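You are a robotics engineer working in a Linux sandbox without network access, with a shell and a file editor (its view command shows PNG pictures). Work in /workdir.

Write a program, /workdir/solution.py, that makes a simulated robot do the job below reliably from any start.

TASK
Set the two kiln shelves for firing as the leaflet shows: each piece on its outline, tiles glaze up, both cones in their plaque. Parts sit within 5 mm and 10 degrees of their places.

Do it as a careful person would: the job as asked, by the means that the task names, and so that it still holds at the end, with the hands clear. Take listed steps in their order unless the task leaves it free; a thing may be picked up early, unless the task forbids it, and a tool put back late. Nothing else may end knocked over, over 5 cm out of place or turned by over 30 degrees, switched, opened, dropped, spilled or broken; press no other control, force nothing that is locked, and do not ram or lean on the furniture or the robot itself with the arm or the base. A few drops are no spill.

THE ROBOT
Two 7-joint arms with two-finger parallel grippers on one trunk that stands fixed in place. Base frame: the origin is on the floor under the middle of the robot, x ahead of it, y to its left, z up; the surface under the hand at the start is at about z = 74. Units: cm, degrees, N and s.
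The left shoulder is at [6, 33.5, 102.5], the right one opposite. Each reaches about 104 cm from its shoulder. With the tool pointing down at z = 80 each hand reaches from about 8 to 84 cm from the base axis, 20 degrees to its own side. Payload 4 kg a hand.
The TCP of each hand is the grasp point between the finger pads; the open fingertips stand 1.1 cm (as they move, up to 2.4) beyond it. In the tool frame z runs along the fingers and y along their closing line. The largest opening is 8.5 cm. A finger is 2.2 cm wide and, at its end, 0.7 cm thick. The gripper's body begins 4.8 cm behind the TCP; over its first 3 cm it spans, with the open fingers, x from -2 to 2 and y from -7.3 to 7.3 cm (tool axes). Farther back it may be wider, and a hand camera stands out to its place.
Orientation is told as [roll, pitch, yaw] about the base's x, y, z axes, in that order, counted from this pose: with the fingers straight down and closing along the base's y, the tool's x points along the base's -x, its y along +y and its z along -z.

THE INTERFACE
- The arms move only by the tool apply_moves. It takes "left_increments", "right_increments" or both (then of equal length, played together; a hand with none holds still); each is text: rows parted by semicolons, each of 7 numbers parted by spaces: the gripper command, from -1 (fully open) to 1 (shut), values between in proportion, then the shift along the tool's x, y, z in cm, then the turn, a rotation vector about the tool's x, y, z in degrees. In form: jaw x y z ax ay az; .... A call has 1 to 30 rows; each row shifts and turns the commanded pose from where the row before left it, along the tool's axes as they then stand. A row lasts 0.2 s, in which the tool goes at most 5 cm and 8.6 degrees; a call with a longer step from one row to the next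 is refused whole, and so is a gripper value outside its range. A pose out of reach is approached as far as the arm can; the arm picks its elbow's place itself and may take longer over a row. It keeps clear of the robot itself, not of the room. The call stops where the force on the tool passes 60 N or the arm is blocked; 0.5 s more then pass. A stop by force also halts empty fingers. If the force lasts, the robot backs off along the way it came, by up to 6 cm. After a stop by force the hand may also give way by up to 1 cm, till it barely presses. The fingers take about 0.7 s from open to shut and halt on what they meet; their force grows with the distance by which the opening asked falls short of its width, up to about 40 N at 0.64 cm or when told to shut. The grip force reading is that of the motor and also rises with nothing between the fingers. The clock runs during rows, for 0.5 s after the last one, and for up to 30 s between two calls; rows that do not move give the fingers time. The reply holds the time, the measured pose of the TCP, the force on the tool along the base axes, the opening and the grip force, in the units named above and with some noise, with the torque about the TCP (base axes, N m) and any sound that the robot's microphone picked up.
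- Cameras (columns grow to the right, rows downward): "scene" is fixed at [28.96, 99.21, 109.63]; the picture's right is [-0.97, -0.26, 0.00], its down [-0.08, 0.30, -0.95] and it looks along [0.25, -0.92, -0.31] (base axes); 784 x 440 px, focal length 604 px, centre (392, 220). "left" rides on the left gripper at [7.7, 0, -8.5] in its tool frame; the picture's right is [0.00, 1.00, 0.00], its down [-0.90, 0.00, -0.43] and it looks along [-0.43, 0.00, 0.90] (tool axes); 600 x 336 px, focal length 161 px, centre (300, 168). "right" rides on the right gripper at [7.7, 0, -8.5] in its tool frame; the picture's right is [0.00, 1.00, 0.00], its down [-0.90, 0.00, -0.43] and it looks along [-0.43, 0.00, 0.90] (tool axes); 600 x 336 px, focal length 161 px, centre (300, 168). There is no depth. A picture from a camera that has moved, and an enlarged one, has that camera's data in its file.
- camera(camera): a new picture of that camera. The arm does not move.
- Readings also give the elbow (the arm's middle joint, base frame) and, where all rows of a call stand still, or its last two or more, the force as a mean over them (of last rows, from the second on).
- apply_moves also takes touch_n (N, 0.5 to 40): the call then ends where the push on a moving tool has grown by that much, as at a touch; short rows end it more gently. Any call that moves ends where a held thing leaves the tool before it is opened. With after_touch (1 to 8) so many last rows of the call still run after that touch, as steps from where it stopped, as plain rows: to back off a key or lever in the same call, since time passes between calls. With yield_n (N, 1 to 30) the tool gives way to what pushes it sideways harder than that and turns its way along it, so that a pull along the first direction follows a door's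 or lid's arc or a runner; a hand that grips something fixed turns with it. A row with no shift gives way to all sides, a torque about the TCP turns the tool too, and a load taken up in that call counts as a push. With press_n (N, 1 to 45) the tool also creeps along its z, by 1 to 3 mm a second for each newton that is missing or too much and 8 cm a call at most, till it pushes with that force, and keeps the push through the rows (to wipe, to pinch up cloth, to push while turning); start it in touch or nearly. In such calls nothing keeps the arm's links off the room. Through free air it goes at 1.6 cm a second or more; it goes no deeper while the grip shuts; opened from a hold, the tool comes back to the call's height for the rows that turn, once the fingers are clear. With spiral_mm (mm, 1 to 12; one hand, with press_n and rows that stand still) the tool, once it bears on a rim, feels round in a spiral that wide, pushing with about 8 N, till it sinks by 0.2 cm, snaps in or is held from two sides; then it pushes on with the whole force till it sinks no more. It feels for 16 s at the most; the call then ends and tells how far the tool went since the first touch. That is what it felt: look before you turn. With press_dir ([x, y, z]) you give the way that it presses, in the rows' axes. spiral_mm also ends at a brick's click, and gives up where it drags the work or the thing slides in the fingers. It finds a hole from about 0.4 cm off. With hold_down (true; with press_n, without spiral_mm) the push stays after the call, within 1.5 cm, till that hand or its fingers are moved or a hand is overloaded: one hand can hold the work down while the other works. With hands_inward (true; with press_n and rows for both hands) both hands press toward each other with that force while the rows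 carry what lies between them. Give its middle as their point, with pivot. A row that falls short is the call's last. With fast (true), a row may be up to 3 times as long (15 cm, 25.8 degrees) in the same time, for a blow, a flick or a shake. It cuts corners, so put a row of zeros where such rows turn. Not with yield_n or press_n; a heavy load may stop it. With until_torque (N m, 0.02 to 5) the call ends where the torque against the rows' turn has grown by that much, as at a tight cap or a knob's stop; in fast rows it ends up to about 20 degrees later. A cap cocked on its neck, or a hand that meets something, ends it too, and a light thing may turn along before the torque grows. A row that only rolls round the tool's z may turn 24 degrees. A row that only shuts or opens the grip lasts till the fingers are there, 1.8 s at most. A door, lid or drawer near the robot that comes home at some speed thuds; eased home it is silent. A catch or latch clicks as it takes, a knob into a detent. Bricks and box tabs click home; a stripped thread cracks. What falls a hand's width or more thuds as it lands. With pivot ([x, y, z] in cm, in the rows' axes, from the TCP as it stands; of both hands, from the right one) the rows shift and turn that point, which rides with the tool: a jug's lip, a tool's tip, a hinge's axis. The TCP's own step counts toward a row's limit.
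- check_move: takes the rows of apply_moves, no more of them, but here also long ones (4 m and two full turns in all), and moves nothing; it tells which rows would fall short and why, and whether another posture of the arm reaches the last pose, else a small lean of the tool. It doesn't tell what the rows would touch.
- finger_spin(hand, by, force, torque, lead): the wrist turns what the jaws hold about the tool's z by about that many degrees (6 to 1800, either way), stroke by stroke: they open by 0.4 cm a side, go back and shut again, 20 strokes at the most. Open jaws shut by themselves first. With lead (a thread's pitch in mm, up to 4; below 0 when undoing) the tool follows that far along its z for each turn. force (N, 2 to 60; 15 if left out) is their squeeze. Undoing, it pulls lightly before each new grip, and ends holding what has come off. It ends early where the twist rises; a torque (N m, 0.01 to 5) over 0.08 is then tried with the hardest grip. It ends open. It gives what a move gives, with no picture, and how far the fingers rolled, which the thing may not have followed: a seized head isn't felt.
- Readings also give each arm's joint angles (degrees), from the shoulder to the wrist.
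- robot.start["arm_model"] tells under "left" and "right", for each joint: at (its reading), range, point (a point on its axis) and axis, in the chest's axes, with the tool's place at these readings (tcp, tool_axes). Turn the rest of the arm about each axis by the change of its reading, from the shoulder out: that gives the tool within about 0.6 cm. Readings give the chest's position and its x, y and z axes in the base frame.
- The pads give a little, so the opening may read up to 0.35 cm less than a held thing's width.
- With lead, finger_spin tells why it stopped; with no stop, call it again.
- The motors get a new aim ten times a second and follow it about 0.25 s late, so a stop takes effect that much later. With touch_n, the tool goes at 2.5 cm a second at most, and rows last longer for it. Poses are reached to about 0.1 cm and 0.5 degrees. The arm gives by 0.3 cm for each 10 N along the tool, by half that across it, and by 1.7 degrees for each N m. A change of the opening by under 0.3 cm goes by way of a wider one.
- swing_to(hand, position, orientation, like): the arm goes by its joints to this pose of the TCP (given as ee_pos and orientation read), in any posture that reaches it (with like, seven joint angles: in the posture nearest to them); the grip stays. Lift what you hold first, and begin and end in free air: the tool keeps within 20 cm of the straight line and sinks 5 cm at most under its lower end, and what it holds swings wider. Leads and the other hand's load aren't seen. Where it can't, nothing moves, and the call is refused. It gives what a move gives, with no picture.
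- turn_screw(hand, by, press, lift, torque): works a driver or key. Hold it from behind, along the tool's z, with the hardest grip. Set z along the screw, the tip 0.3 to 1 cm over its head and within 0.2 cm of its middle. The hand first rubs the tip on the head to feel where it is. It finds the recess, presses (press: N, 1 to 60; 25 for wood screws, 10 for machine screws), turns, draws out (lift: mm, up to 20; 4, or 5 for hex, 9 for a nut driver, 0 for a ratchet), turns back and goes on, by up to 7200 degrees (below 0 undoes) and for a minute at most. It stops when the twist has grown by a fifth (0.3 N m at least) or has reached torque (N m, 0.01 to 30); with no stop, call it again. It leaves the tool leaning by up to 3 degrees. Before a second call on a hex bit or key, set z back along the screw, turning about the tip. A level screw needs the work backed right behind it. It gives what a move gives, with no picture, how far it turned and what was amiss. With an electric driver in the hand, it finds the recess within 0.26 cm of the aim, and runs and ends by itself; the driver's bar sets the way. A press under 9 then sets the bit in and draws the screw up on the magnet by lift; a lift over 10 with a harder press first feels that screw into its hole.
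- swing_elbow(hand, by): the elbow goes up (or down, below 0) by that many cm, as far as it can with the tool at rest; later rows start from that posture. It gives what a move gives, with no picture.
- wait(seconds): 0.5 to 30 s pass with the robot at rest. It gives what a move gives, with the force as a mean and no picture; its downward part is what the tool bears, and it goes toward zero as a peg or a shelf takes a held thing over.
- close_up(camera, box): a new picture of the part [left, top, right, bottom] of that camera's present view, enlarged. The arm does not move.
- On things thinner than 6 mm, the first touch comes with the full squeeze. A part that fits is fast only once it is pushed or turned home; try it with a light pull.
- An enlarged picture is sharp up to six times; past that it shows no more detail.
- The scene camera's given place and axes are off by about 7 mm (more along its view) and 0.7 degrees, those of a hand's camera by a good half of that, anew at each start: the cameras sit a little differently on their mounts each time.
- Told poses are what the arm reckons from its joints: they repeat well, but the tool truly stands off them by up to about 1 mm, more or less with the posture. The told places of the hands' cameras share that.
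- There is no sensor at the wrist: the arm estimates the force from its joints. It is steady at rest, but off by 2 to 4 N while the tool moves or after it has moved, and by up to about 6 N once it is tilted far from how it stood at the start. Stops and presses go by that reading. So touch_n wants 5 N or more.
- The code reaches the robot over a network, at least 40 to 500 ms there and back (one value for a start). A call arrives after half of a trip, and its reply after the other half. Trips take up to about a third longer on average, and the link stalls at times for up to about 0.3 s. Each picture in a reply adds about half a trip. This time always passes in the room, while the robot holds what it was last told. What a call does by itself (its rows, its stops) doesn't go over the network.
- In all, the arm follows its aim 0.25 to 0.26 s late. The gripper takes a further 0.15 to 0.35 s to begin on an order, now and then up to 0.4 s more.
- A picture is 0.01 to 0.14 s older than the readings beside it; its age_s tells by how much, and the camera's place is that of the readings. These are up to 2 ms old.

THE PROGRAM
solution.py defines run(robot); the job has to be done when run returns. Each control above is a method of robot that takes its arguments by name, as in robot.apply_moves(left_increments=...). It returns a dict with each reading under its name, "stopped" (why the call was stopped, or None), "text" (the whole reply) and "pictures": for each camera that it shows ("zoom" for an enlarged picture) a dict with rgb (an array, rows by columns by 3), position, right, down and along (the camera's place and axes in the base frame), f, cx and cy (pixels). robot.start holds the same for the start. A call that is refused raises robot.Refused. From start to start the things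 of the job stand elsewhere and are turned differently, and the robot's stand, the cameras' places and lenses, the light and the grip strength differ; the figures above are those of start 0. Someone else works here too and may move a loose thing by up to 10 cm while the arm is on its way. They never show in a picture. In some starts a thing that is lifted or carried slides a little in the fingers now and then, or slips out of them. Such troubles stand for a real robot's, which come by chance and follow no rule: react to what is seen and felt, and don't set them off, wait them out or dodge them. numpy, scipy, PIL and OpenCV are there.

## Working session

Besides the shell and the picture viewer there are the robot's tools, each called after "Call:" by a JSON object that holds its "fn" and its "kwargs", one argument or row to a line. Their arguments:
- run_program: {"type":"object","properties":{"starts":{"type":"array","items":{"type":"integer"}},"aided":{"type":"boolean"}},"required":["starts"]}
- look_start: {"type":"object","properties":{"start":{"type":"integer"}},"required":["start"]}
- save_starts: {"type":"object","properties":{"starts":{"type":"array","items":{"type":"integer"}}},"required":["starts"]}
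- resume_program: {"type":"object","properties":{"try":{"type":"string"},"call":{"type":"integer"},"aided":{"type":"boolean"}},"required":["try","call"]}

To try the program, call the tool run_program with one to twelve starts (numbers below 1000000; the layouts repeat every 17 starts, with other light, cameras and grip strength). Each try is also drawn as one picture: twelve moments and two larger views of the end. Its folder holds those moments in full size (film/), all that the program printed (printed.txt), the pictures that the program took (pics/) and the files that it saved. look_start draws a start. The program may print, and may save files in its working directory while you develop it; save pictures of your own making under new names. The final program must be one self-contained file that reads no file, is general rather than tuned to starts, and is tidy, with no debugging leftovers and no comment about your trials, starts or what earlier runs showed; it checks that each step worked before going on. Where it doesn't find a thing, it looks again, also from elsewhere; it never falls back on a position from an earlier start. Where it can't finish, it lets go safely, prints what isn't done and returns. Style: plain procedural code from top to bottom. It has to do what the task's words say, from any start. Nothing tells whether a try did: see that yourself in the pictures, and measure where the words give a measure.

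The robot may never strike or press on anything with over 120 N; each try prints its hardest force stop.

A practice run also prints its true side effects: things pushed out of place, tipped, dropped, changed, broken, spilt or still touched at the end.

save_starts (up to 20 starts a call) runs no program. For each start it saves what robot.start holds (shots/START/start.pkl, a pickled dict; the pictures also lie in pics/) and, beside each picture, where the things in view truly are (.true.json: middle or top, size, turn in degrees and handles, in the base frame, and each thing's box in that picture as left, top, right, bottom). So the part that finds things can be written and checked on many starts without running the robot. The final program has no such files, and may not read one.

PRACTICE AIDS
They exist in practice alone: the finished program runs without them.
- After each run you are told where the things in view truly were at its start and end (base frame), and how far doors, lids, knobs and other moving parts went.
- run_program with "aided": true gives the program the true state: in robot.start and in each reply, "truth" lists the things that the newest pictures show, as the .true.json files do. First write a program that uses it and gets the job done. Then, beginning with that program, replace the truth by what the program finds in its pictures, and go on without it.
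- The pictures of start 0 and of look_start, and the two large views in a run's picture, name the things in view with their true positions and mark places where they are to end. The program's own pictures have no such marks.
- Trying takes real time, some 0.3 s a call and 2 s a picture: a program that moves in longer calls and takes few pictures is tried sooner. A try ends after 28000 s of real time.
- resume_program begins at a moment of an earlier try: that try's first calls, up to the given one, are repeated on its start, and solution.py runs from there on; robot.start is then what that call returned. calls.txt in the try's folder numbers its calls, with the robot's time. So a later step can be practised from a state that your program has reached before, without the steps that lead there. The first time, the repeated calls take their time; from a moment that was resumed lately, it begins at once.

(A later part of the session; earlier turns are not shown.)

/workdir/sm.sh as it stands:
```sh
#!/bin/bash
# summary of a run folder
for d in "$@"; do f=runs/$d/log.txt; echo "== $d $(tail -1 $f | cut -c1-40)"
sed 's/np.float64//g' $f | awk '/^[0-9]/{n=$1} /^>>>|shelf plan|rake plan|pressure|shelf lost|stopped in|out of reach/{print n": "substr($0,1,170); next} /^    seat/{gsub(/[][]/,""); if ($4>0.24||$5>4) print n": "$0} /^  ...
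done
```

Call:
{"fn": "run_program", "kwargs": {
  "starts": [51,52,53,54,55,56,57,58,59,60,61,62]
}}

```text
start 51: the program ran to its end; ended at 714 s after 384 calls; force stops 0; side effects: none; picture: runs/038_start51/film.png
truly, at the start (base frame, cm): bottom shelf middle [58.0, -14.6, 75.1], turned -89.0 degrees; upper shelf middle [49.9, 22.9, 78.2], turned -67.0 degrees; small hexagon middle [40.5, -23.6, 74.5], turned -3.0 degrees; small hexagon middle [69.3, -55.6, 74.5], turned 91.0 degrees; small hexagon middle [75.9, -27.3, 74.5], turned -124.0 degrees; small hexagon middle [45.8, -35.8, 74.5], turned -137.0 degrees; small hexagon middle [44.0, -45.9, 74.5], turned 149.0 degrees; small hexagon middle [60.3, -41.5, 74.5], turned 56.0 degrees; small hexagon middle [70.8, -46.4, 74.5], turned 178.0 degrees; small hexagon middle [87.3, -44.4, 74.5], turned 101.0 degrees; shelf prop middle [68.7, -37.6, 76.5], turned 119.0 degrees; shelf prop middle [75.1, -0.7, 76.5], turned -137.0 degrees; shelf prop middle [74.5, -17.1, 76.5], turned -29.0 degrees; shelf prop middle [70.5, 6.7, 76.5], turned -159.0 degrees; small oblong middle [75.1, 46.4, 74.5], turned 95.0 degrees; short liner middle [80.7, 36.8, 74.5], turned -92.0 degrees
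truly, at the end (base frame, cm): bottom shelf middle [58.0, -14.6, 75.1], turned -89.0 degrees; upper shelf middle [58.1, -14.7, 82.0], turned -90.0 degrees; small hexagon middle [51.3, -20.5, 76.7], turned 151.0 degrees; small hexagon middle [64.7, -8.7, 76.7], turned -89.0 degrees; small hexagon middle [58.1, -20.4, 76.7], turned -90.0 degrees; small hexagon middle [51.2, -8.8, 76.7], turned 150.0 degrees; small hexagon middle [64.8, -20.3, 76.7], turned 90.0 degrees; shelf prop middle [52.2, -2.8, 78.7], turned 91.0 degrees; shelf prop middle [52.5, -26.4, 78.7], turned -180.0 degrees; shelf prop middle [63.8, -26.3, 78.7], turned -179.0 degrees; small oblong middle [54.5, -23.0, 83.3], turned -90.0 degrees; short liner middle [62.2, -22.9, 83.3], turned -90.0 degrees; witness cone middle [60.5, -14.6, 86.4], turned -91.0 degrees; small oblong middle [61.6, -6.3, 83.3], turned -90.0 degrees; short liner middle [53.9, -6.4, 83.3], turned 90.0 degrees; witness cone middle [54.9, -14.6, 86.4], turned -91.0 degrees
Both shelves are set.

start 52: the program ran to its end; ended at 735 s after 448 calls; force stops 0; side effects: none; picture: runs/038_start52/film.png
truly, at the start (base frame, cm): bottom shelf middle [53.7, -11.0, 75.1], turned 54.0 degrees; upper shelf middle [51.6, 22.1, 78.2], turned -65.0 degrees; small hexagon middle [51.1, -41.9, 74.5], turned -78.0 degrees; small hexagon middle [59.0, -36.4, 74.5], turned -81.0 degrees; small hexagon middle [68.0, -38.6, 74.5], turned -104.0 degrees; small hexagon middle [35.2, -36.1, 74.5], turned -1.0 degrees; small hexagon middle [44.6, -51.1, 74.5], turned 122.0 degrees; small hexagon middle [62.2, -48.8, 74.5], turned 27.0 degrees; small hexagon middle [82.8, -44.7, 74.5], turned -85.0 degrees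; small hexagon middle [79.1, -34.7, 74.5], turned 43.0 degrees; shelf prop middle [76.0, -8.5, 76.5], turned 1.0 degrees; shelf prop middle [85.3, -26.7, 76.5], turned 66.0 degrees; shelf prop middle [69.7, 14.5, 76.5], turned -109.0 degrees; shelf prop middle [70.9, 22.6, 76.5], turned 120.0 degrees; small oblong middle [71.7, 29.7, 74.5], turned 173.0 degrees; short liner middle [74.8, 14.0, 74.5], turned -82.0 degrees
truly, at the end (base frame, cm): bottom shelf middle [53.7, -11.0, 75.1], turned 54.0 degrees; upper shelf middle [53.7, -11.0, 82.0], turned -126.0 degrees; small hexagon middle [56.4, -13.0, 76.7], turned -126.0 degrees; small hexagon middle [44.9, -11.7, 76.7], turned -6.0 degrees; small hexagon middle [51.7, -2.4, 76.7], turned -126.0 degrees; small hexagon middle [55.6, -19.6, 76.7], turned -126.0 degrees; small hexagon middle [62.5, -10.3, 76.7], turned 54.0 degrees; shelf prop middle [42.1, -17.3, 78.7], turned -36.0 degrees; shelf prop middle [51.3, -23.8, 78.7], turned 144.0 degrees; small oblong middle [61.6, -6.3, 83.3], turned 54.0 degrees; short liner middle [52.3, -20.2, 83.3], turned -126.0 degrees; witness cone middle [56.2, -12.5, 86.4], turned 54.0 degrees; small oblong middle [46.1, -15.5, 83.3], turned 54.0 degrees; short liner middle [55.4, -1.9, 83.3], turned -126.0 degrees; witness cone middle [51.7, -9.2, 86.4], turned 54.0 degrees; cone plaque middle [53.9, -10.9, 83.4], turned 54.0 degrees
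The hexagon was not where the fingers closed; looking again.
The liner slipped out of the fingers; looking for it.
Both shelves are set.

start 53: the program ran to its end; ended at 674 s after 406 calls; force stops 0; side effects: none; picture: runs/038_start53/film.png
truly, at the start (base frame, cm): bottom shelf middle [51.4, -5.8, 75.1], turned 2.0 degrees; upper shelf middle [51.0, 33.6, 78.2], turned -83.0 degrees; small hexagon middle [51.7, -27.2, 74.5], turned 0.0 degrees; small hexagon middle [61.2, -44.5, 74.5], turned -150.0 degrees; small hexagon middle [41.6, -25.5, 74.5], turned -4.0 degrees; small hexagon middle [49.1, -38.9, 74.5], turned -39.0 degrees; small hexagon middle [85.3, -37.4, 74.5], turned 17.0 degrees; small hexagon middle [63.1, -28.4, 74.5], turned -97.0 degrees; small hexagon middle [86.4, -15.4, 74.5], turned -98.0 degrees; small hexagon middle [76.5, -25.6, 74.5], turned -87.0 degrees; shelf prop middle [71.8, 2.3, 76.5], turned -114.0 degrees; shelf prop middle [61.8, 11.8, 76.5], turned 133.0 degrees; shelf prop middle [71.5, -13.8, 76.5], turned 158.0 degrees; shelf prop middle [42.8, 12.5, 76.5], turned 125.0 degrees; small oblong middle [67.0, 22.7, 74.5], turned 126.0 degrees; short liner middle [76.3, 28.6, 74.5], turned -89.0 degrees
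truly, at the end (base frame, cm): bottom shelf middle [51.4, -5.8, 75.1], turned 2.0 degrees; upper shelf middle [51.6, -5.7, 82.0], turned 3.0 degrees; small hexagon middle [45.6, -6.1, 76.7], turned -58.0 degrees; small hexagon middle [45.3, 0.7, 76.7], turned 123.0 degrees; small hexagon middle [51.5, -9.1, 76.7], turned -58.0 degrees; small hexagon middle [45.7, -12.7, 76.7], turned -178.0 degrees; small hexagon middle [57.4, -12.3, 76.7], turned -178.0 degrees; shelf prop middle [39.6, -11.7, 78.7], turned -179.0 degrees; small oblong middle [43.2, -2.3, 83.3], turned -177.0 degrees; short liner middle [59.7, -0.8, 83.3], turned 2.0 degrees; witness cone middle [51.7, -8.3, 86.4], turned 1.0 degrees; small oblong middle [59.9, -8.8, 83.3], turned 2.0 degrees; short liner middle [43.5, -10.4, 83.3], turned 3.0 degrees; witness cone middle [51.5, -2.6, 86.4], turned 3.0 degrees; cone plaque middle [51.6, -5.5, 83.4], turned -178.0 degrees; insulator bead middle [50.8, -70.0, 75.0], turned -93.0 degrees
Both shelves are set.

start 54: the program ran to its end; ended at 804 s after 472 calls; force stops 0; side effects: none; picture: runs/038_start54/film.png
truly, at the start (base frame, cm): bottom shelf middle [43.2, -9.3, 75.1], turned 52.0 degrees; upper shelf middle [52.8, 20.9, 78.2], turned -89.0 degrees; small hexagon middle [56.3, -39.3, 74.5], turned -58.0 degrees; small hexagon middle [71.8, -55.8, 74.5], turned -97.0 degrees; small hexagon middle [91.9, -30.8, 74.5], turned -89.0 degrees; small hexagon middle [49.9, -48.2, 74.5], turned -156.0 degrees; small hexagon middle [42.6, -35.4, 74.5], turned -113.0 degrees; small hexagon middle [66.4, -43.3, 74.5], turned 25.0 degrees; small hexagon middle [72.0, -33.5, 74.5], turned -47.0 degrees; small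 hexagon middle [87.1, -41.6, 74.5], turned 32.0 degrees; shelf prop middle [67.1, 3.1, 76.5], turned 19.0 degrees; shelf prop middle [65.3, -15.0, 76.5], turned -31.0 degrees; shelf prop middle [65.4, 21.9, 76.5], turned -83.0 degrees; shelf prop middle [65.0, -8.1, 76.5], turned -106.0 degrees; small oblong middle [31.9, 17.0, 74.5], turned 129.0 degrees; short liner middle [70.3, 13.8, 74.5], turned 61.0 degrees
truly, at the end (base frame, cm): bottom shelf middle [32.1, -6.5, 75.1], turned 80.0 degrees; upper shelf middle [32.0, -6.5, 82.0], turned -100.0 degrees; small hexagon middle [35.4, -7.1, 76.7], turned -40.0 degrees; small hexagon middle [39.8, -2.0, 76.7], turned -40.0 degrees; small hexagon middle [37.9, -13.3, 76.7], turned -160.0 degrees; small hexagon middle [31.0, -12.2, 76.7], turned -40.0 degrees; small hexagon middle [24.6, -11.0, 76.7], turned -101.0 degrees; shelf prop middle [24.6, -17.2, 78.7], turned -100.0 degrees; shelf prop middle [35.6, -19.0, 78.7], turned 79.0 degrees; small oblong middle [36.9, 1.0, 83.3], turned 80.0 degrees; short liner middle [29.4, 2.4, 83.3], turned -100.0 degrees; witness cone middle [35.1, -6.8, 86.4], turned -100.0 degrees; small oblong middle [27.1, -14.0, 83.3], turned 80.0 degrees; short liner middle [34.7, -15.4, 83.3], turned 81.0 degrees; witness cone middle [29.6, -5.9, 86.4], turned -100.0 degrees; cone plaque middle [32.3, -6.4, 83.4], turned -100.0 degrees
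The prop slipped out of the fingers; looking for it.
The prop slipped out of the fingers; looking for it.
Both shelves are set.

start 55: the program ran to its end; ended at 744 s after 411 calls; force stops 0; side effects: none; picture: runs/038_start55/film.png
truly, at the start (base frame, cm): bottom shelf middle [45.9, -15.1, 75.1], turned 127.0 degrees; upper shelf middle [62.6, 16.9, 78.2], turned -89.0 degrees; small hexagon middle [55.7, -42.3, 74.5], turned -113.0 degrees; small hexagon middle [62.1, -51.6, 74.5], turned 59.0 degrees; small hexagon middle [75.1, -47.7, 74.5], turned 34.0 degrees; small hexagon middle [44.4, -41.0, 74.5], turned 114.0 degrees; small hexagon middle [48.8, -53.7, 74.5], turned -8.0 degrees; small hexagon middle [97.1, -27.5, 74.5], turned -139.0 degrees; small hexagon middle [78.8, -31.1, 74.5], turned -4.0 degrees; small hexagon middle [74.3, -57.7, 74.5], turned -155.0 degrees; shelf prop middle [68.7, -30.2, 76.5], turned -145.0 degrees; shelf prop middle [79.4, -20.0, 76.5], turned -42.0 degrees; shelf prop middle [76.0, -1.8, 76.5], turned -159.0 degrees; shelf prop middle [67.1, -22.2, 76.5], turned 174.0 degrees; small oblong middle [68.8, -2.4, 74.5], turned -99.0 degrees; short liner middle [74.3, 13.7, 74.5], turned -67.0 degrees
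truly, at the end (base frame, cm): bottom shelf middle [45.9, -15.1, 75.1], turned 127.0 degrees; upper shelf middle [45.9, -15.0, 82.0], turned -54.0 degrees; small hexagon middle [37.1, -14.4, 76.7], turned 67.0 degrees; small hexagon middle [43.2, -17.1, 76.7], turned 127.0 degrees; small hexagon middle [54.8, -15.7, 76.7], turned -173.0 degrees; small hexagon middle [47.9, -6.5, 76.7], turned 67.0 degrees; small hexagon middle [44.0, -23.8, 76.7], turned -54.0 degrees; shelf prop middle [57.5, -21.2, 78.7], turned -144.0 degrees; shelf prop middle [48.5, -27.8, 78.7], turned 127.0 degrees; shelf prop middle [34.4, -8.9, 78.7], turned -143.0 degrees; small oblong middle [47.9, -23.8, 83.3], turned 126.0 degrees; short liner middle [37.6, -10.8, 83.3], turned -55.0 degrees; witness cone middle [48.3, -13.7, 86.4], turned -54.0 degrees; small oblong middle [43.8, -6.1, 83.3], turned -54.0 degrees; short liner middle [54.3, -19.3, 83.3], turned -55.0 degrees; witness cone middle [43.7, -17.0, 86.4], turned -55.0 degrees
Both shelves are set.

start 56: the program ran to its end; ended at 595 s after 355 calls; force stops 0; side effects: none; picture: runs/038_start56/film.png
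truly, at the start (base frame, cm): bottom shelf middle [58.3, -20.0, 75.1], turned -90.0 degrees; upper shelf middle [55.5, 12.2, 78.2], turned -90.0 degrees; small hexagon middle [37.4, -26.0, 74.5], turned 104.0 degrees; small hexagon middle [50.0, -51.5, 74.5], turned -137.0 degrees; small hexagon middle [28.8, -47.4, 74.5], turned -103.0 degrees; small hexagon middle [78.0, -33.8, 74.5], turned -95.0 degrees; small hexagon middle [67.4, -61.6, 74.5], turned -172.0 degrees; small hexagon middle [41.0, -41.4, 74.5], turned -173.0 degrees; small hexagon middle [66.8, -41.4, 74.5], turned -164.0 degrees; small hexagon middle [92.5, -35.8, 74.5], turned 156.0 degrees; shelf prop middle [76.3, -12.9, 76.5], turned -108.0 degrees; shelf prop middle [54.9, -42.4, 76.5], turned -5.0 degrees; shelf prop middle [36.0, -4.9, 76.5], turned -141.0 degrees; shelf prop middle [66.7, -0.8, 76.5], turned 69.0 degrees; small oblong middle [72.0, 12.4, 74.5], turned -24.0 degrees; short liner middle [73.5, 26.1, 74.5], turned -87.0 degrees
truly, at the end (base frame, cm): bottom shelf middle [58.3, -20.0, 75.1], turned -90.0 degrees; upper shelf middle [58.4, -20.0, 82.0], turned -90.0 degrees; small hexagon middle [51.7, -25.7, 76.7], turned -30.0 degrees; small hexagon middle [51.7, -14.1, 76.7], turned -150.0 degrees; small hexagon middle [65.0, -14.1, 76.7], turned -90.0 degrees; small hexagon middle [65.1, -25.8, 76.7], turned 150.0 degrees; shelf prop middle [64.0, -31.8, 78.7], turned -90.0 degrees; shelf prop middle [52.8, -8.2, 78.7], turned -180.0 degrees; shelf prop middle [52.8, -31.8, 78.7], turned 90.0 degrees; small oblong middle [61.9, -11.9, 83.3], turned -91.0 degrees; short liner middle [62.5, -28.3, 83.3], turned -90.0 degrees; witness cone middle [55.5, -19.9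, 86.4], turned -91.0 degrees; small oblong middle [54.7, -28.4, 83.3], turned -91.0 degrees; short liner middle [54.3, -11.7, 83.3], turned -91.0 degrees; witness cone middle [61.1, -20.0, 86.4], turned -91.0 degrees; cone plaque middle [58.4, -20.0, 83.4], turned 89.0 degrees
Both shelves are set.

start 57: the program ran to its end; ended at 651 s after 365 calls; force stops 0; side effects: none; picture: runs/038_start57/film.png
truly, at the start (base frame, cm): bottom shelf middle [58.3, -20.0, 75.1], turned -90.0 degrees; upper shelf middle [56.0, 19.8, 78.2], turned -87.0 degrees; small hexagon middle [39.0, -26.3, 74.5], turned -37.0 degrees; small hexagon middle [64.9, -41.0, 74.5], turned -105.0 degrees; small hexagon middle [39.6, -36.7, 74.5], turned 49.0 degrees; small hexagon middle [53.9, -55.1, 74.5], turned -46.0 degrees; small hexagon middle [39.0, -47.2, 74.5], turned -124.0 degrees; small hexagon middle [79.8, -46.0, 74.5], turned 93.0 degrees; small hexagon middle [88.4, -33.8, 74.5], turned -172.0 degrees; small hexagon middle [74.7, -27.1, 74.5], turned 55.0 degrees; shelf prop middle [70.0, -51.4, 76.5], turned -179.0 degrees; shelf prop middle [74.4, -5.6, 76.5], turned 64.0 degrees; shelf prop middle [54.0, 1.3, 76.5], turned 175.0 degrees; shelf prop middle [71.8, 0.4, 76.5], turned -91.0 degrees; small oblong middle [72.0, 21.1, 74.5], turned 8.0 degrees; short liner middle [74.2, 8.7, 74.5], turned -80.0 degrees
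truly, at the end (base frame, cm): bottom shelf middle [58.3, -20.0, 75.1], turned -90.0 degrees; upper shelf middle [58.3, -20.0, 82.0], turned -90.0 degrees; small hexagon middle [51.6, -14.3, 76.7], turned -150.0 degrees; small hexagon middle [51.6, -25.7, 76.7], turned 150.0 degrees; shelf prop middle [63.9, -31.9, 78.7], turned 0.0 degrees; shelf prop middle [52.6, -31.9, 78.7], turned -90.0 degrees; small oblong middle [54.6, -28.4, 83.3], turned -90.0 degrees; short liner middle [54.0, -11.8, 83.3], turned -90.0 degrees; witness cone middle [55.4, -20.1, 86.4], turned 90.0 degrees; small oblong middle [61.9, -11.7, 83.3], turned 90.0 degrees; short liner middle [62.4, -28.4, 83.3], turned 90.0 degrees; witness cone middle [61.0, -20.1, 86.4], turned 90.0 degrees; cone plaque middle [58.2, -20.1, 83.4], turned -90.0 degrees; insulator bead middle [50.8, -85.0, 75.0], turned -93.0 degrees; insulator bead middle [57.8, -88.0, 75.0], turned -88.0 degrees
Both shelves are set.

start 58: the program ran to its end; ended at 660 s after 365 calls; force stops 0; side effects: none; picture: runs/038_start58/film.png
truly, at the start (base frame, cm): bottom shelf middle [46.4, -23.7, 75.1], turned -8.0 degrees; upper shelf middle [57.4, 10.9, 78.2], turned -87.0 degrees; small hexagon middle [41.9, -46.4, 74.5], turned 129.0 degrees; small hexagon middle [54.7, -42.0, 74.5], turned -27.0 degrees; small hexagon middle [86.2, -43.9, 74.5], turned -51.0 degrees; small hexagon middle [66.2, -54.3, 74.5], turned 45.0 degrees; small hexagon middle [50.6, -66.5, 74.5], turned -22.0 degrees; small hexagon middle [83.6, -54.9, 74.5], turned 160.0 degrees; small hexagon middle [75.1, -42.4, 74.5], turned 163.0 degrees; small hexagon middle [56.3, -56.5, 74.5], turned 80.0 degrees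; shelf prop middle [66.5, -23.2, 76.5], turned -147.0 degrees; shelf prop middle [74.8, -10.3, 76.5], turned 168.0 degrees; shelf prop middle [66.2, -40.9, 76.5], turned -56.0 degrees; shelf prop middle [45.0, -5.6, 76.5], turned -55.0 degrees; small oblong middle [61.0, -2.5, 74.5], turned -6.0 degrees; short liner middle [84.8, 20.9, 74.5], turned 34.0 degrees
truly, at the end (base frame, cm): bottom shelf middle [46.4, -23.7, 75.1], turned -8.0 degrees; upper shelf middle [46.5, -23.7, 82.0], turned -9.0 degrees; small hexagon middle [46.1, -26.9, 76.7], turned -8.0 degrees; small hexagon middle [53.0, -17.8, 76.7], turned -8.0 degrees; small hexagon middle [52.2, -24.3, 76.7], turned 52.0 degrees; small hexagon middle [39.8, -29.5, 76.7], turned 52.0 degrees; small hexagon middle [51.3, -31.0, 76.7], turned 112.0 degrees; small hexagon middle [41.6, -16.2, 76.7], turned -68.0 degrees; small hexagon middle [40.7, -22.9, 76.7], turned 112.0 degrees; shelf prop middle [35.5, -16.4, 78.7], turned 172.0 degrees; shelf prop middle [58.9, -19.6, 78.7], turned 172.0 degrees; shelf prop middle [57.4, -30.7, 78.7], turned -98.0 degrees; shelf prop middle [34.1, -27.6, 78.7], turned -98.0 degrees; small oblong middle [54.2, -28.4, 83.3], turned -9.0 degrees; short liner middle [55.4, -20.9, 83.3], turned -9.0 degrees; witness cone middle [45.9, -26.6, 86.4], turned 171.0 degrees
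Both shelves are set.

start 59: the program ran to its end; ended at 769 s after 401 calls; force stops 0; side effects: none; picture: runs/038_start59/film.png
truly, at the start (base frame, cm): bottom shelf middle [60.0, -15.3, 75.1], turned -90.0 degrees; upper shelf middle [56.6, 17.2, 78.2], turned -96.0 degrees; small hexagon middle [81.2, -45.8, 74.5], turned -44.0 degrees; small hexagon middle [39.9, -16.0, 74.5], turned 63.0 degrees; small hexagon middle [55.8, -54.3, 74.5], turned -111.0 degrees; small hexagon middle [38.4, -25.0, 74.5], turned 107.0 degrees; small hexagon middle [53.6, -44.7, 74.5], turned 65.0 degrees; small hexagon middle [33.8, -40.3, 74.5], turned 137.0 degrees; small hexagon middle [79.8, -34.3, 74.5], turned -40.0 degrees; small hexagon middle [75.3, -24.0, 74.5], turned -93.0 degrees; shelf prop middle [74.9, -15.1, 76.5], turned -59.0 degrees; shelf prop middle [84.4, -26.6, 76.5], turned 160.0 degrees; shelf prop middle [69.1, 29.2, 76.5], turned -57.0 degrees; shelf prop middle [70.8, 7.8, 76.5], turned -74.0 degrees; small oblong middle [66.8, 16.5, 74.5], turned -82.0 degrees; short liner middle [89.6, 30.0, 74.5], turned -85.0 degrees
truly, at the end (base frame, cm): bottom shelf middle [60.0, -15.3, 75.1], turned -90.0 degrees; upper shelf middle [60.1, -15.3, 82.0], turned -89.0 degrees; small hexagon middle [60.0, -21.0, 76.7], turned 30.0 degrees; small hexagon middle [53.4, -21.1, 76.7], turned 151.0 degrees; small hexagon middle [53.3, -9.5, 76.7], turned -150.0 degrees; shelf prop middle [54.3, -3.5, 78.7], turned -90.0 degrees; shelf prop middle [65.7, -27.1, 78.7], turned -180.0 degrees; shelf prop middle [54.3, -27.2, 78.7], turned -180.0 degrees; small oblong middle [56.4, -23.5, 83.3], turned -90.0 degrees; short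 liner middle [64.3, -23.5, 83.3], turned -90.0 degrees; witness cone middle [57.2, -15.3, 86.4], turned -89.0 degrees; small oblong middle [63.7, -6.9, 83.3], turned 91.0 degrees; short liner middle [55.6, -7.0, 83.3], turned -89.0 degrees; witness cone middle [62.7, -15.2, 86.4], turned -89.0 degrees; cone plaque middle [60.0, -15.3, 83.4], turned -89.0 degrees; insulator bead middle [50.8, -80.0, 75.0], turned -93.0 degrees
Both shelves are set.

start 60: the program ran to its end; ended at 615 s after 397 calls; force stops 0; side effects: none; picture: runs/038_start60/film.png
truly, at the start (base frame, cm): bottom shelf middle [56.7, -8.7, 75.1], turned -89.0 degrees; upper shelf middle [53.8, 25.8, 78.2], turned -97.0 degrees; small hexagon middle [54.3, -29.3, 74.5], turned -42.0 degrees; small hexagon middle [44.7, -33.0, 74.5], turned -1.0 degrees; small hexagon middle [65.1, -29.8, 74.5], turned -146.0 degrees; small hexagon middle [37.0, -15.7, 74.5], turned 173.0 degrees; small hexagon middle [53.3, -43.5, 74.5], turned 101.0 degrees; small hexagon middle [64.4, -48.3, 74.5], turned -73.0 degrees; small hexagon middle [90.5, -24.1, 74.5], turned -32.0 degrees; small hexagon middle [75.0, -26.5, 74.5], turned -132.0 degrees; shelf prop middle [74.0, -38.8, 76.5], turned -174.0 degrees; shelf prop middle [71.5, -0.9, 76.5], turned 142.0 degrees; shelf prop middle [75.4, 5.4, 76.5], turned 94.0 degrees; shelf prop middle [68.5, 14.3, 76.5], turned 35.0 degrees; small oblong middle [36.3, 24.4, 74.5], turned -9.0 degrees; short liner middle [71.5, 25.8, 74.5], turned 71.0 degrees
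truly, at the end (base frame, cm): bottom shelf middle [56.7, -8.7, 75.1], turned -89.0 degrees; upper shelf middle [56.7, -8.8, 82.0], turned -89.0 degrees; small hexagon middle [56.9, -14.5, 76.7], turned 91.0 degrees; small hexagon middle [50.0, -3.1, 76.7], turned 91.0 degrees; small hexagon middle [50.2, -14.7, 76.7], turned -89.0 degrees; shelf prop middle [51.3, -20.7, 78.7], turned -179.0 degrees; shelf prop middle [62.5, -20.5, 78.7], turned 91.0 degrees; small oblong middle [60.2, -0.4, 83.3], turned 91.0 degrees; short liner middle [52.3, -0.6, 83.3], turned -88.0 degrees; witness cone middle [59.9, -8.7, 86.4], turned 93.0 degrees; small oblong middle [53.4, -17.2, 83.3], turned -88.0 degrees; short liner middle [61.1, -17.0, 83.3], turned 91.0 degrees; witness cone middle [54.3, -8.9, 86.4], turned 90.0 degrees; cone plaque middle [57.0, -8.8, 83.4], turned -88.0 degrees; insulator bead middle [50.8, -75.0, 75.0], turned -93.0 degrees; insulator bead middle [57.8, -78.0, 75.0], turned -88.0 degrees
Both shelves are set.

start 61: the program ran to its end; ended at 590 s after 354 calls; force stops 0; side effects: none; picture: runs/038_start61/film.png
truly, at the start (base frame, cm): bottom shelf middle [48.0, -12.4, 75.1], turned 172.0 degrees; upper shelf middle [60.0, 28.9, 78.2], turned -91.0 degrees; small hexagon middle [75.2, -30.4, 74.5], turned 87.0 degrees; small hexagon middle [39.2, -43.1, 74.5], turned -122.0 degrees; small hexagon middle [58.9, -37.3, 74.5], turned -70.0 degrees; small hexagon middle [40.0, -32.6, 74.5], turned 126.0 degrees; small hexagon middle [83.3, -39.0, 74.5], turned 70.0 degrees; small hexagon middle [63.6, -50.5, 74.5], turned -128.0 degrees; small hexagon middle [48.1, -41.5, 74.5], turned -95.0 degrees;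 small hexagon middle [72.3, -7.3, 74.5], turned -102.0 degrees; shelf prop middle [81.9, -21.3, 76.5], turned -77.0 degrees; shelf prop middle [68.3, -22.2, 76.5], turned -39.0 degrees; shelf prop middle [49.0, 10.8, 76.5], turned 8.0 degrees; shelf prop middle [75.6, 29.9, 76.5], turned -90.0 degrees; small oblong middle [68.8, 12.8, 74.5], turned -113.0 degrees; short liner middle [76.3, 20.5, 74.5], turned -87.0 degrees
truly, at the end (base frame, cm): bottom shelf middle [48.0, -12.4, 75.1], turned 172.0 degrees; upper shelf middle [48.1, -12.4, 82.0], turned -8.0 degrees; small hexagon middle [52.9, -20.0, 76.7], turned -8.0 degrees; small hexagon middle [41.3, -18.4, 76.7], turned -68.0 degrees; small hexagon middle [47.7, -15.8, 76.7], turned -8.0 degrees; small hexagon middle [42.4, -11.7, 76.7], turned 112.0 degrees; small hexagon middle [54.8, -6.6, 76.7], turned 112.0 degrees; small hexagon middle [53.8, -13.3, 76.7], turned -128.0 degrees; small hexagon middle [43.2, -5.0, 76.7], turned -8.0 degrees; shelf prop middle [59.0, -19.6, 78.7], turned -8.0 degrees; shelf prop middle [37.1, -5.2, 78.7], turned -8.0 degrees; shelf prop middle [35.7, -16.4, 78.7], turned -8.0 degrees; shelf prop middle [60.6, -8.2, 78.7], turned -99.0 degrees; small oblong middle [40.2, -7.6, 83.3], turned 172.0 degrees; short liner middle [57.0, -9.3, 83.3], turned -8.0 degrees; witness cone middle [47.7, -15.1, 86.4], turned -8.0 degrees
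Both shelves are set.

start 62: the program ran to its end; ended at 871 s after 468 calls; force stops 0; side effects: none; picture: runs/038_start62/film.png
truly, at the start (base frame, cm): bottom shelf middle [58.3, -15.0, 75.1], turned -90.0 degrees; upper shelf middle [55.6, 23.9, 78.2], turned -89.0 degrees; small hexagon middle [68.1, -52.0, 74.5], turned -2.0 degrees; small hexagon middle [53.6, -37.5, 74.5], turned -18.0 degrees; small hexagon middle [82.0, -30.6, 74.5], turned -4.0 degrees; small hexagon middle [46.6, -50.7, 74.5], turned 41.0 degrees; small hexagon middle [41.0, -35.7, 74.5], turned -114.0 degrees; small hexagon middle [56.1, -56.4, 74.5], turned -128.0 degrees; small hexagon middle [68.0, -42.4, 74.5], turned -65.0 degrees; small hexagon middle [91.6, -34.8, 74.5], turned 10.0 degrees; shelf prop middle [43.6, -2.0, 76.5], turned -1.0 degrees; shelf prop middle [75.5, -21.2, 76.5], turned 148.0 degrees; shelf prop middle [78.0, 24.7, 76.5], turned 165.0 degrees; shelf prop middle [53.4, 3.7, 76.5], turned 154.0 degrees; small oblong middle [67.5, 17.3, 74.5], turned 165.0 degrees; short liner middle [69.6, 7.1, 74.5], turned 16.0 degrees
truly, at the end (base frame, cm): bottom shelf middle [58.3, -15.0, 75.1], turned -90.0 degrees; upper shelf middle [58.3, -15.1, 82.0], turned -90.0 degrees; small hexagon middle [51.7, -9.2, 76.7], turned -30.0 degrees; small hexagon middle [51.6, -20.7, 76.7], turned 30.0 degrees; small hexagon middle [58.3, -20.8, 76.7], turned 150.0 degrees; small hexagon middle [65.1, -9.1, 76.7], turned -91.0 degrees; small hexagon middle [65.0, -20.7, 76.7], turned -30.0 degrees; shelf prop middle [52.8, -26.8, 78.7], turned 180.0 degrees; shelf prop middle [63.9, -26.8, 78.7], turned 90.0 degrees; small oblong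 middle [54.5, -23.2, 83.3], turned 89.0 degrees; short liner middle [54.0, -6.6, 83.3], turned -90.0 degrees; witness cone middle [55.6, -14.9, 86.4], turned -91.0 degrees; small oblong middle [62.0, -6.8, 83.3], turned -91.0 degrees; short liner middle [62.5, -23.2, 83.3], turned -90.0 degrees; witness cone middle [61.3, -15.0, 86.4], turned -90.0 degrees; cone plaque middle [58.4, -15.0, 83.4], turned -91.0 degrees
Both shelves are set.
```

```bash
cd /workdir; grep -n "measure bottom\|shelf lost" runs/038_start54/log.txt | sed 's/np.float64//g' | awk '{k=int($5*1+0.5)" "int($6*1+0.5)} {print}' | cut -c1-110 | awk 'NR<4 || /lost/ {print; next} {gsub(/[][]/,""); if ($8>0.3) print}' | head -20; ./sm.sh 038_start54 | cut -c1-200
```

```text
91:    measure bottom shelf [43.05 -9.26 73.92] [0.07 0.02 1.  ]
102:    measure bottom shelf [43.07 -9.24 73.92] [0.03 0.02 0.97]
120:    measure bottom shelf [43.14 -9.23 73.92] [0.07 0.04 0.98]
336:    shelf lost bottom shelf
== 038_start54 real 1316.9348027706146 cpu 61.180865485
165: 165 apply_moves  279.9 right n3 [58.6, -24.17, 80.99] [0.1, 0.8, 179.5] gap 2.81 F[0.7, -0.7, -0.7] j[-12, 51, -39, 86, 37, 55, -38] stopped in row 2 (right hand): the fo
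179:     shelf lost bottom shelf
242: 242 apply_moves  411.2 right n14 [41.99, -18.04, 83.83] [-0.2, 0.2, -175.1] gap 1.60 F[0.5, 1.1, 0.3] j[32, 28, 13, 115, -10, 38, -7] stopped in row 12 (right hand): the 
242: >>> The prop slipped out of the fingers; looking for it.
261: 261 apply_moves  442.3 right n17 [55.05, -12.1, 79.38] [-0.2, 11.2, -53.6] gap 1.60 F[-0.3, 0.7, -0.7] j[1, 53, -30, 82, 15, 54, 96] stopped in row 10 (right hand): the h
261: >>> The prop slipped out of the fingers; looking for it.
308:   shelf plan 1.34s ((0, 0, 1, 1), (9.4), [(0, 5, [15.1, -0.0, -0.0, 180.0, 12.0, 0.0], []), (180, 2.5, [-15.2, -0.3, 0.5, -0.0, 12.0, 19.0], [])])
320:     pressure 18.79487809252994 every row is in reach
395:   rake plan 0.37s ('left', [91.2, 24.7, 77.8, -30.0, 45.0, 0.0], [0.0, 7.0, 0.0], 0.3, None, (15.7), [])
398:   rake plan 0.35s ('left', [91.2, 24.6, 77.8, -30.0, 45.0, 0.0], [0.0, 7.0, 0.0], 0.3, None, (15.8), [])
401: 401 apply_moves  684.3 left n3 [91.16, 24.6, 77.51] [-0.4, 45.0, 149.7] gap 0.31 F[-0.8, 1.6, 2.1] j[-8, 72, -15, 52, -30, 23, 62] stopped in row 3 (left hand): the force
462:     inspect plaque 0 0.89 False 0.36 0.22
465:     seat plaque 0 0.34 0.27
471:     seat cone 1 0.32 0.58
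472: >>> Both shelves are set.
```

View /workdir/runs/038_start54/film.png

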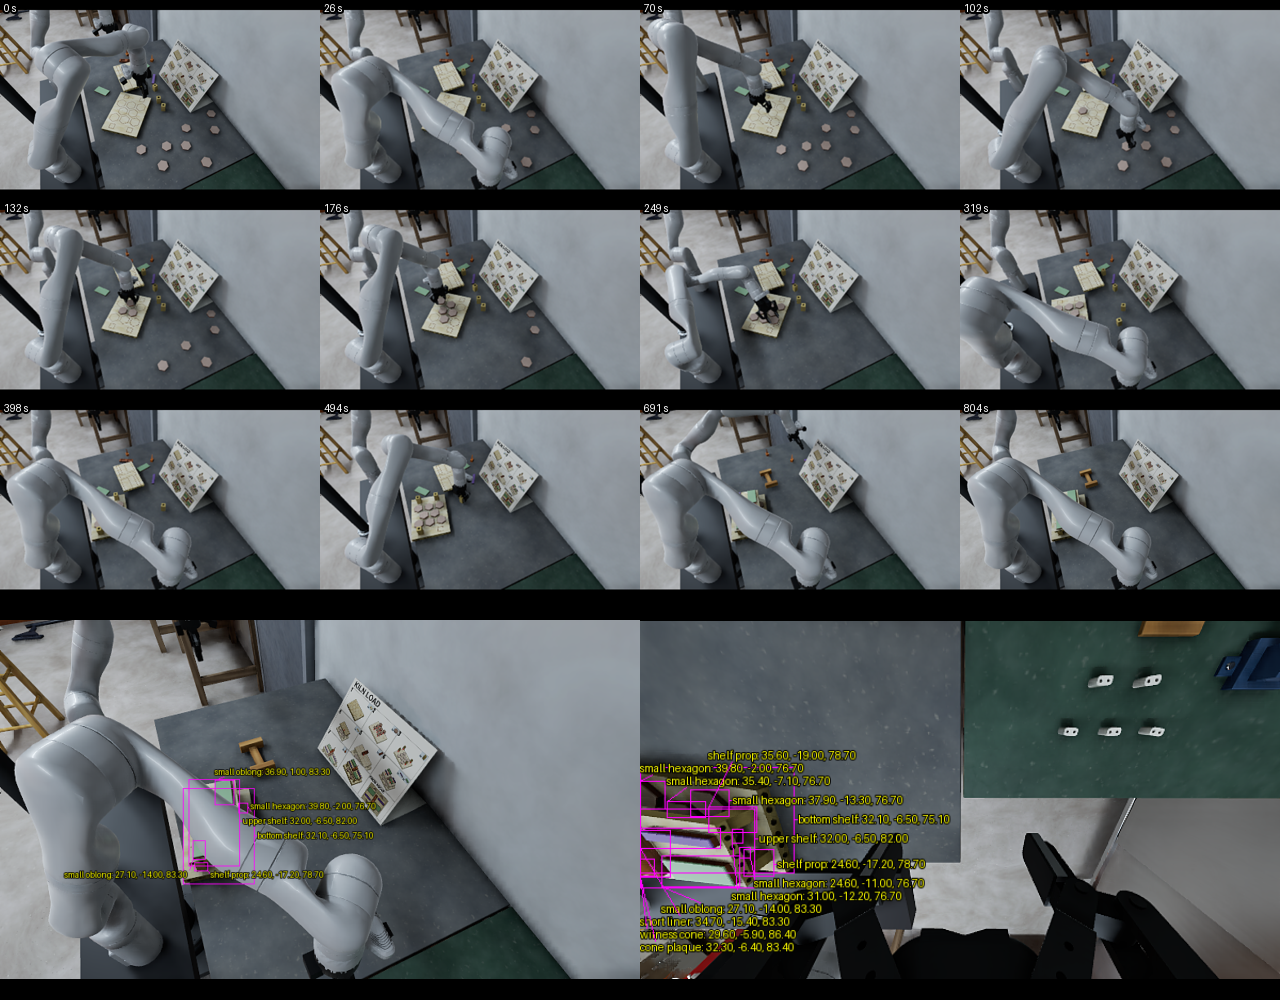

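```bash
cd /workdir; sed 's/np.float64//g; s/apply_moves *//' runs/038_start54/log.txt | awk '/^[0-9]/{n=$1} n>=150 && n<=196' | grep -v "^    \(prop\|hexagon\|cone\|liner\|oblong\|plaque\) \[" | cut -c1-250
```

```text
150 252.9 right n5 [44.51, -16.95, 78.56] [0.0, 45.5, 111.3] gap 5.11 F[0.5, -0.1, 0.1] j[92, 88, 86, 102, -46, 65, -70]  
    lowered to [ 0.05 -0.02  0.06]
151 254.5 right n3 [44.51, -16.95, 78.57] [0.0, 45.5, 111.3] gap 5.69 F[0.4, -0.4, 0.7] j[92, 88, 86, 102, -46, 65, -70]  
152 255.7 right n3 [44.52, -16.95, 85.08] [0.0, 45.4, 111.3] gap 5.69 F[0.5, 0.6, 0.6] j[92, 82, 91, 102, -41, 68, -68]  
153 camera right   
    measure hexagon [ 44.91 -17.99  76.12] [0.05 0.01 0.83]
154 close_up right   
    measure hexagon [ 44.87 -17.93  76.12] [0.07 0.06 1.  ]
    measure bottom shelf [43.3  -9.27 73.92] [0.02 0.01 0.99]
    seat hexagon 7 [0.03 0.09]
  plan 0.13s prop 4 ('right', [64.9, -8.2, 73.9], [0.0, 0.0, 4.4, 0.0, -0.0, 0.0], 1.4, [46.3, 3.4, 76.1], (4.7), [])
  plan 0.13s prop 4 ('right', [64.9, -8.2, 73.9], [0.0, 0.0, 4.4, 0.0, -0.0, 0.0], 1.4, [46.3, 3.4, 76.1], (4.7), [])
155 swing_elbow  260.2  
156 266.3 right n24 [64.93, -8.25, 84.78] [0.0, -0.1, -107.5] gap 4.21 F[-0.4, 1.3, 0.5] j[4, 65, -54, 54, 48, 80, 26]  
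157 camera right   
158 close_up right   
    measure prop [64.89 -8.   73.92] [0.21 0.43 1.  ]
  plan 0.03s prop 1 ('right', [64.9, -8.0, 73.9], [0.0, 0.0, 4.4, 0.0, -0.0, 0.0], 1.4, [46.3, 3.4, 76.1], (1.4), [])
159 270.6 right n6 [64.84, -8.02, 78.35] [0.0, -0.1, -107.5] gap 4.21 F[0.5, 2.0, 0.2] j[4, 69, -52, 57, 50, 73, 24]  
160 272.4 right n3 [64.85, -8.03, 78.38] [0.0, -0.1, -107.5] gap 2.81 F[-0.2, 1.4, 1.2] j[4, 69, -52, 57, 50, 73, 24]  
161 274.9 right n9 [46.44, 3.38, 82.37] [0.1, 0.4, -128.8] gap 2.81 F[3.8, 0.1, 0.9] j[16, 55, -50, 82, 45, 63, -23]  
162 close_up right   
    gain 0.07
    in hand prop [ 0.08  0.03  0.   -0.02 -0.03  0.02] 0.55 0.94
163 camera right   
    measure bottom shelf [43.53 -9.17 73.92] [0.25 1.22 0.05]
164 278.7 right n11 [58.28, -24.16, 81.18] [0.0, 0.4, 179.6] gap 2.81 F[0.2, -1.5, 18.0] j[-12, 51, -40, 86, 37, 56, -38]  
165 279.9 right n3 [58.6, -24.17, 80.99] [0.1, 0.8, 179.5] gap 2.81 F[0.7, -0.7, -0.7] j[-12, 51, -39, 86, 37, 55, -38] stopped in row 2 (right hand): the force on the tool changed by as much as was asked; the commanded pose now lies on the row's lin
166 281.7 right n3 [58.59, -24.14, 81.0] [0.1, 0.8, 179.5] gap 3.39 F[0.0, -0.2, -0.3] j[-12, 51, -39, 86, 37, 55, -38]  
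167 282.9 right n3 [58.61, -24.17, 87.53] [0.1, 0.8, 179.5] gap 3.39 F[1.0, 1.4, -0.5] j[-13, 46, -41, 82, 32, 63, -35]  
168 swing_elbow  284.6  
169 286.7 right n7 [53.63, -25.03, 91.58] [0.1, 11.8, -169.6] gap 8.50 F[0.8, 0.5, 0.3] j[-8, 26, -24, 103, 17, 42, -14]  
170 camera right   
171 289.0 right n7 [51.96, -17.07, 86.21] [-0.1, 11.8, -160.4] gap 8.50 F[0.4, 0.5, 0.5] j[3, 32, -23, 106, 22, 34, -19]  
172 camera right   
173 close_up right   
174 291.4 right n7 [44.42, -26.72, 86.17] [-0.1, 12.0, -170.0] gap 8.50 F[0.4, 0.3, -0.4] j[-8, 22, -21, 124, 19, 25, -18]  
175 camera right   
176 close_up right   
177 293.9 right n7 [54.82, -33.16, 86.2] [0.0, 12.1, -179.3] gap 8.50 F[0.5, 0.8, 0.5] j[-13, 31, -18, 106, 17, 33, -14]  
178 camera right   
179 close_up right   
    stray prop [ 58.23 -24.2   76.44] upside down 180 True 0.8 0.39
    shelf lost bottom shelf
180 300.5 right n12 [39.58, -11.69, 98.8] [0.0, 11.8, -147.0] gap 8.50 F[0.0, -0.6, 0.4] j[0, 11, -38, 110, 10, 50, -9]  
181 camera right   
  plan 0.04s hexagon 1 ('left', [26.5, 0.7, 76.1], [0.2, -0.3, 2.4, -60.0, -12.0, 0.0], 1.4, [26.5, 0.5, 76.1], (6.8), [])
  plan 0.04s hexagon 1 ('left', [26.5, 0.7, 76.1], [0.2, -0.3, 2.4, -60.0, -12.0, 0.0], 1.4, [26.5, 0.5, 76.1], (6.8), [])
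182 305.2 right n15 [44.92, -62.01, 97.84] [0.0, 0.0, 179.9] gap 8.50 F[-0.4, 0.8, -0.6] j[-44, 28, -11, 83, 6, 70, 32]  
183 swing_elbow  307.2  
184 311.5 left n18 [25.12, 2.81, 88.44] [0.1, -0.3, 121.8] gap 8.50 F[-1.5, 0.5, 1.7] j[25, 26, -44, 116, 24, 48, -24]  
185 camera left   
    measure hexagon [39.87 -1.75 76.12] [0.15 1.94 0.84]
    measure hexagon [26.7   0.79 76.12] [0.24 3.74 0.68]
186 close_up left   
    measure hexagon [26.54  0.58 76.12] [0.26 0.4  0.91]
    measure bottom shelf [32.13 -6.37 73.92] [0.05 0.67 0.9 ]
    seat hexagon 4 [0.13 1.03]
  plan 0.05s hexagon 1 ('left', [39.9, -1.7, 76.1], [0.0, 0.0, 2.2, 0.0, -0.0, 0.0], 1.4, [39.7, -1.8, 76.1], (4.2), [])
  plan 0.06s hexagon 1 ('left', [39.9, -1.7, 76.1], [0.0, 0.0, 2.2, 0.0, -0.0, 0.0], 1.4, [39.7, -1.8, 76.1], (4.2), [])
187 swing_elbow  314.1  
188 318.6 left n19 [44.94, 61.99, 97.77] [0.0, 0.0, 179.8] gap 8.50 F[-1.9, 1.2, 1.7] j[-26, 27, 16, 84, -8, 70, 44]  
189 322.7 right n17 [36.26, -5.12, 87.73] [0.0, 12.0, -137.1] gap 8.50 F[0.2, 0.9, 0.6] j[19, 23, -30, 119, 24, 31, -23]  
190 camera right   
191 close_up right   
    measure hexagon [39.66 -1.87 76.12] [0.24 0.41 1.  ]
    measure bottom shelf [32.   -6.42 73.92] [0.14 0.62 0.95]
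    seat hexagon 5 [0.07 0.15]
  plan 0.14s prop 4 ('right', [58.2, -24.2, 73.9], [0.0, -0.0, 4.4, -90.0, -0.0, -0.0], 1.4, [28.6, 6.2, 76.1], (5.7), [])
  plan 0.16s prop 4 ('right', [58.2, -24.2, 73.9], [0.0, -0.0, 4.4, -90.0, -0.0, -0.0], 1.4, [28.6, 6.2, 76.1], (5.7), [])
192 327.1 right n11 [58.27, -24.25, 84.86] [0.0, -0.1, -177.4] gap 4.21 F[0.1, 0.6, 0.2] j[-1, 43, -19, 84, 15, 55, -19]  
193 camera right   
194 close_up right   
    measure prop [ 58.24 -24.16  73.92] [0.04 4.21 1.  ]
  plan 0.04s prop 1 ('right', [58.2, -24.2, 73.9], [0.0, -0.0, 4.4, -90.0, -0.0, -0.0], 1.4, [28.6, 6.2, 76.1], (2.7), [])
195 331.5 right n6 [58.21, -24.12, 78.26] [0.0, -0.2, 178.5] gap 4.21 F[-0.4, -0.2, 1.4] j[0, 48, -15, 87, 16, 47, -23]  
196 333.1 right n3 [58.29, -24.17, 78.26] [0.0, -0.1, 178.5] gap 2.81 F[0.3, 1.4, 1.5] j[0, 48, -15, 87, 16, 47, -23]  
```

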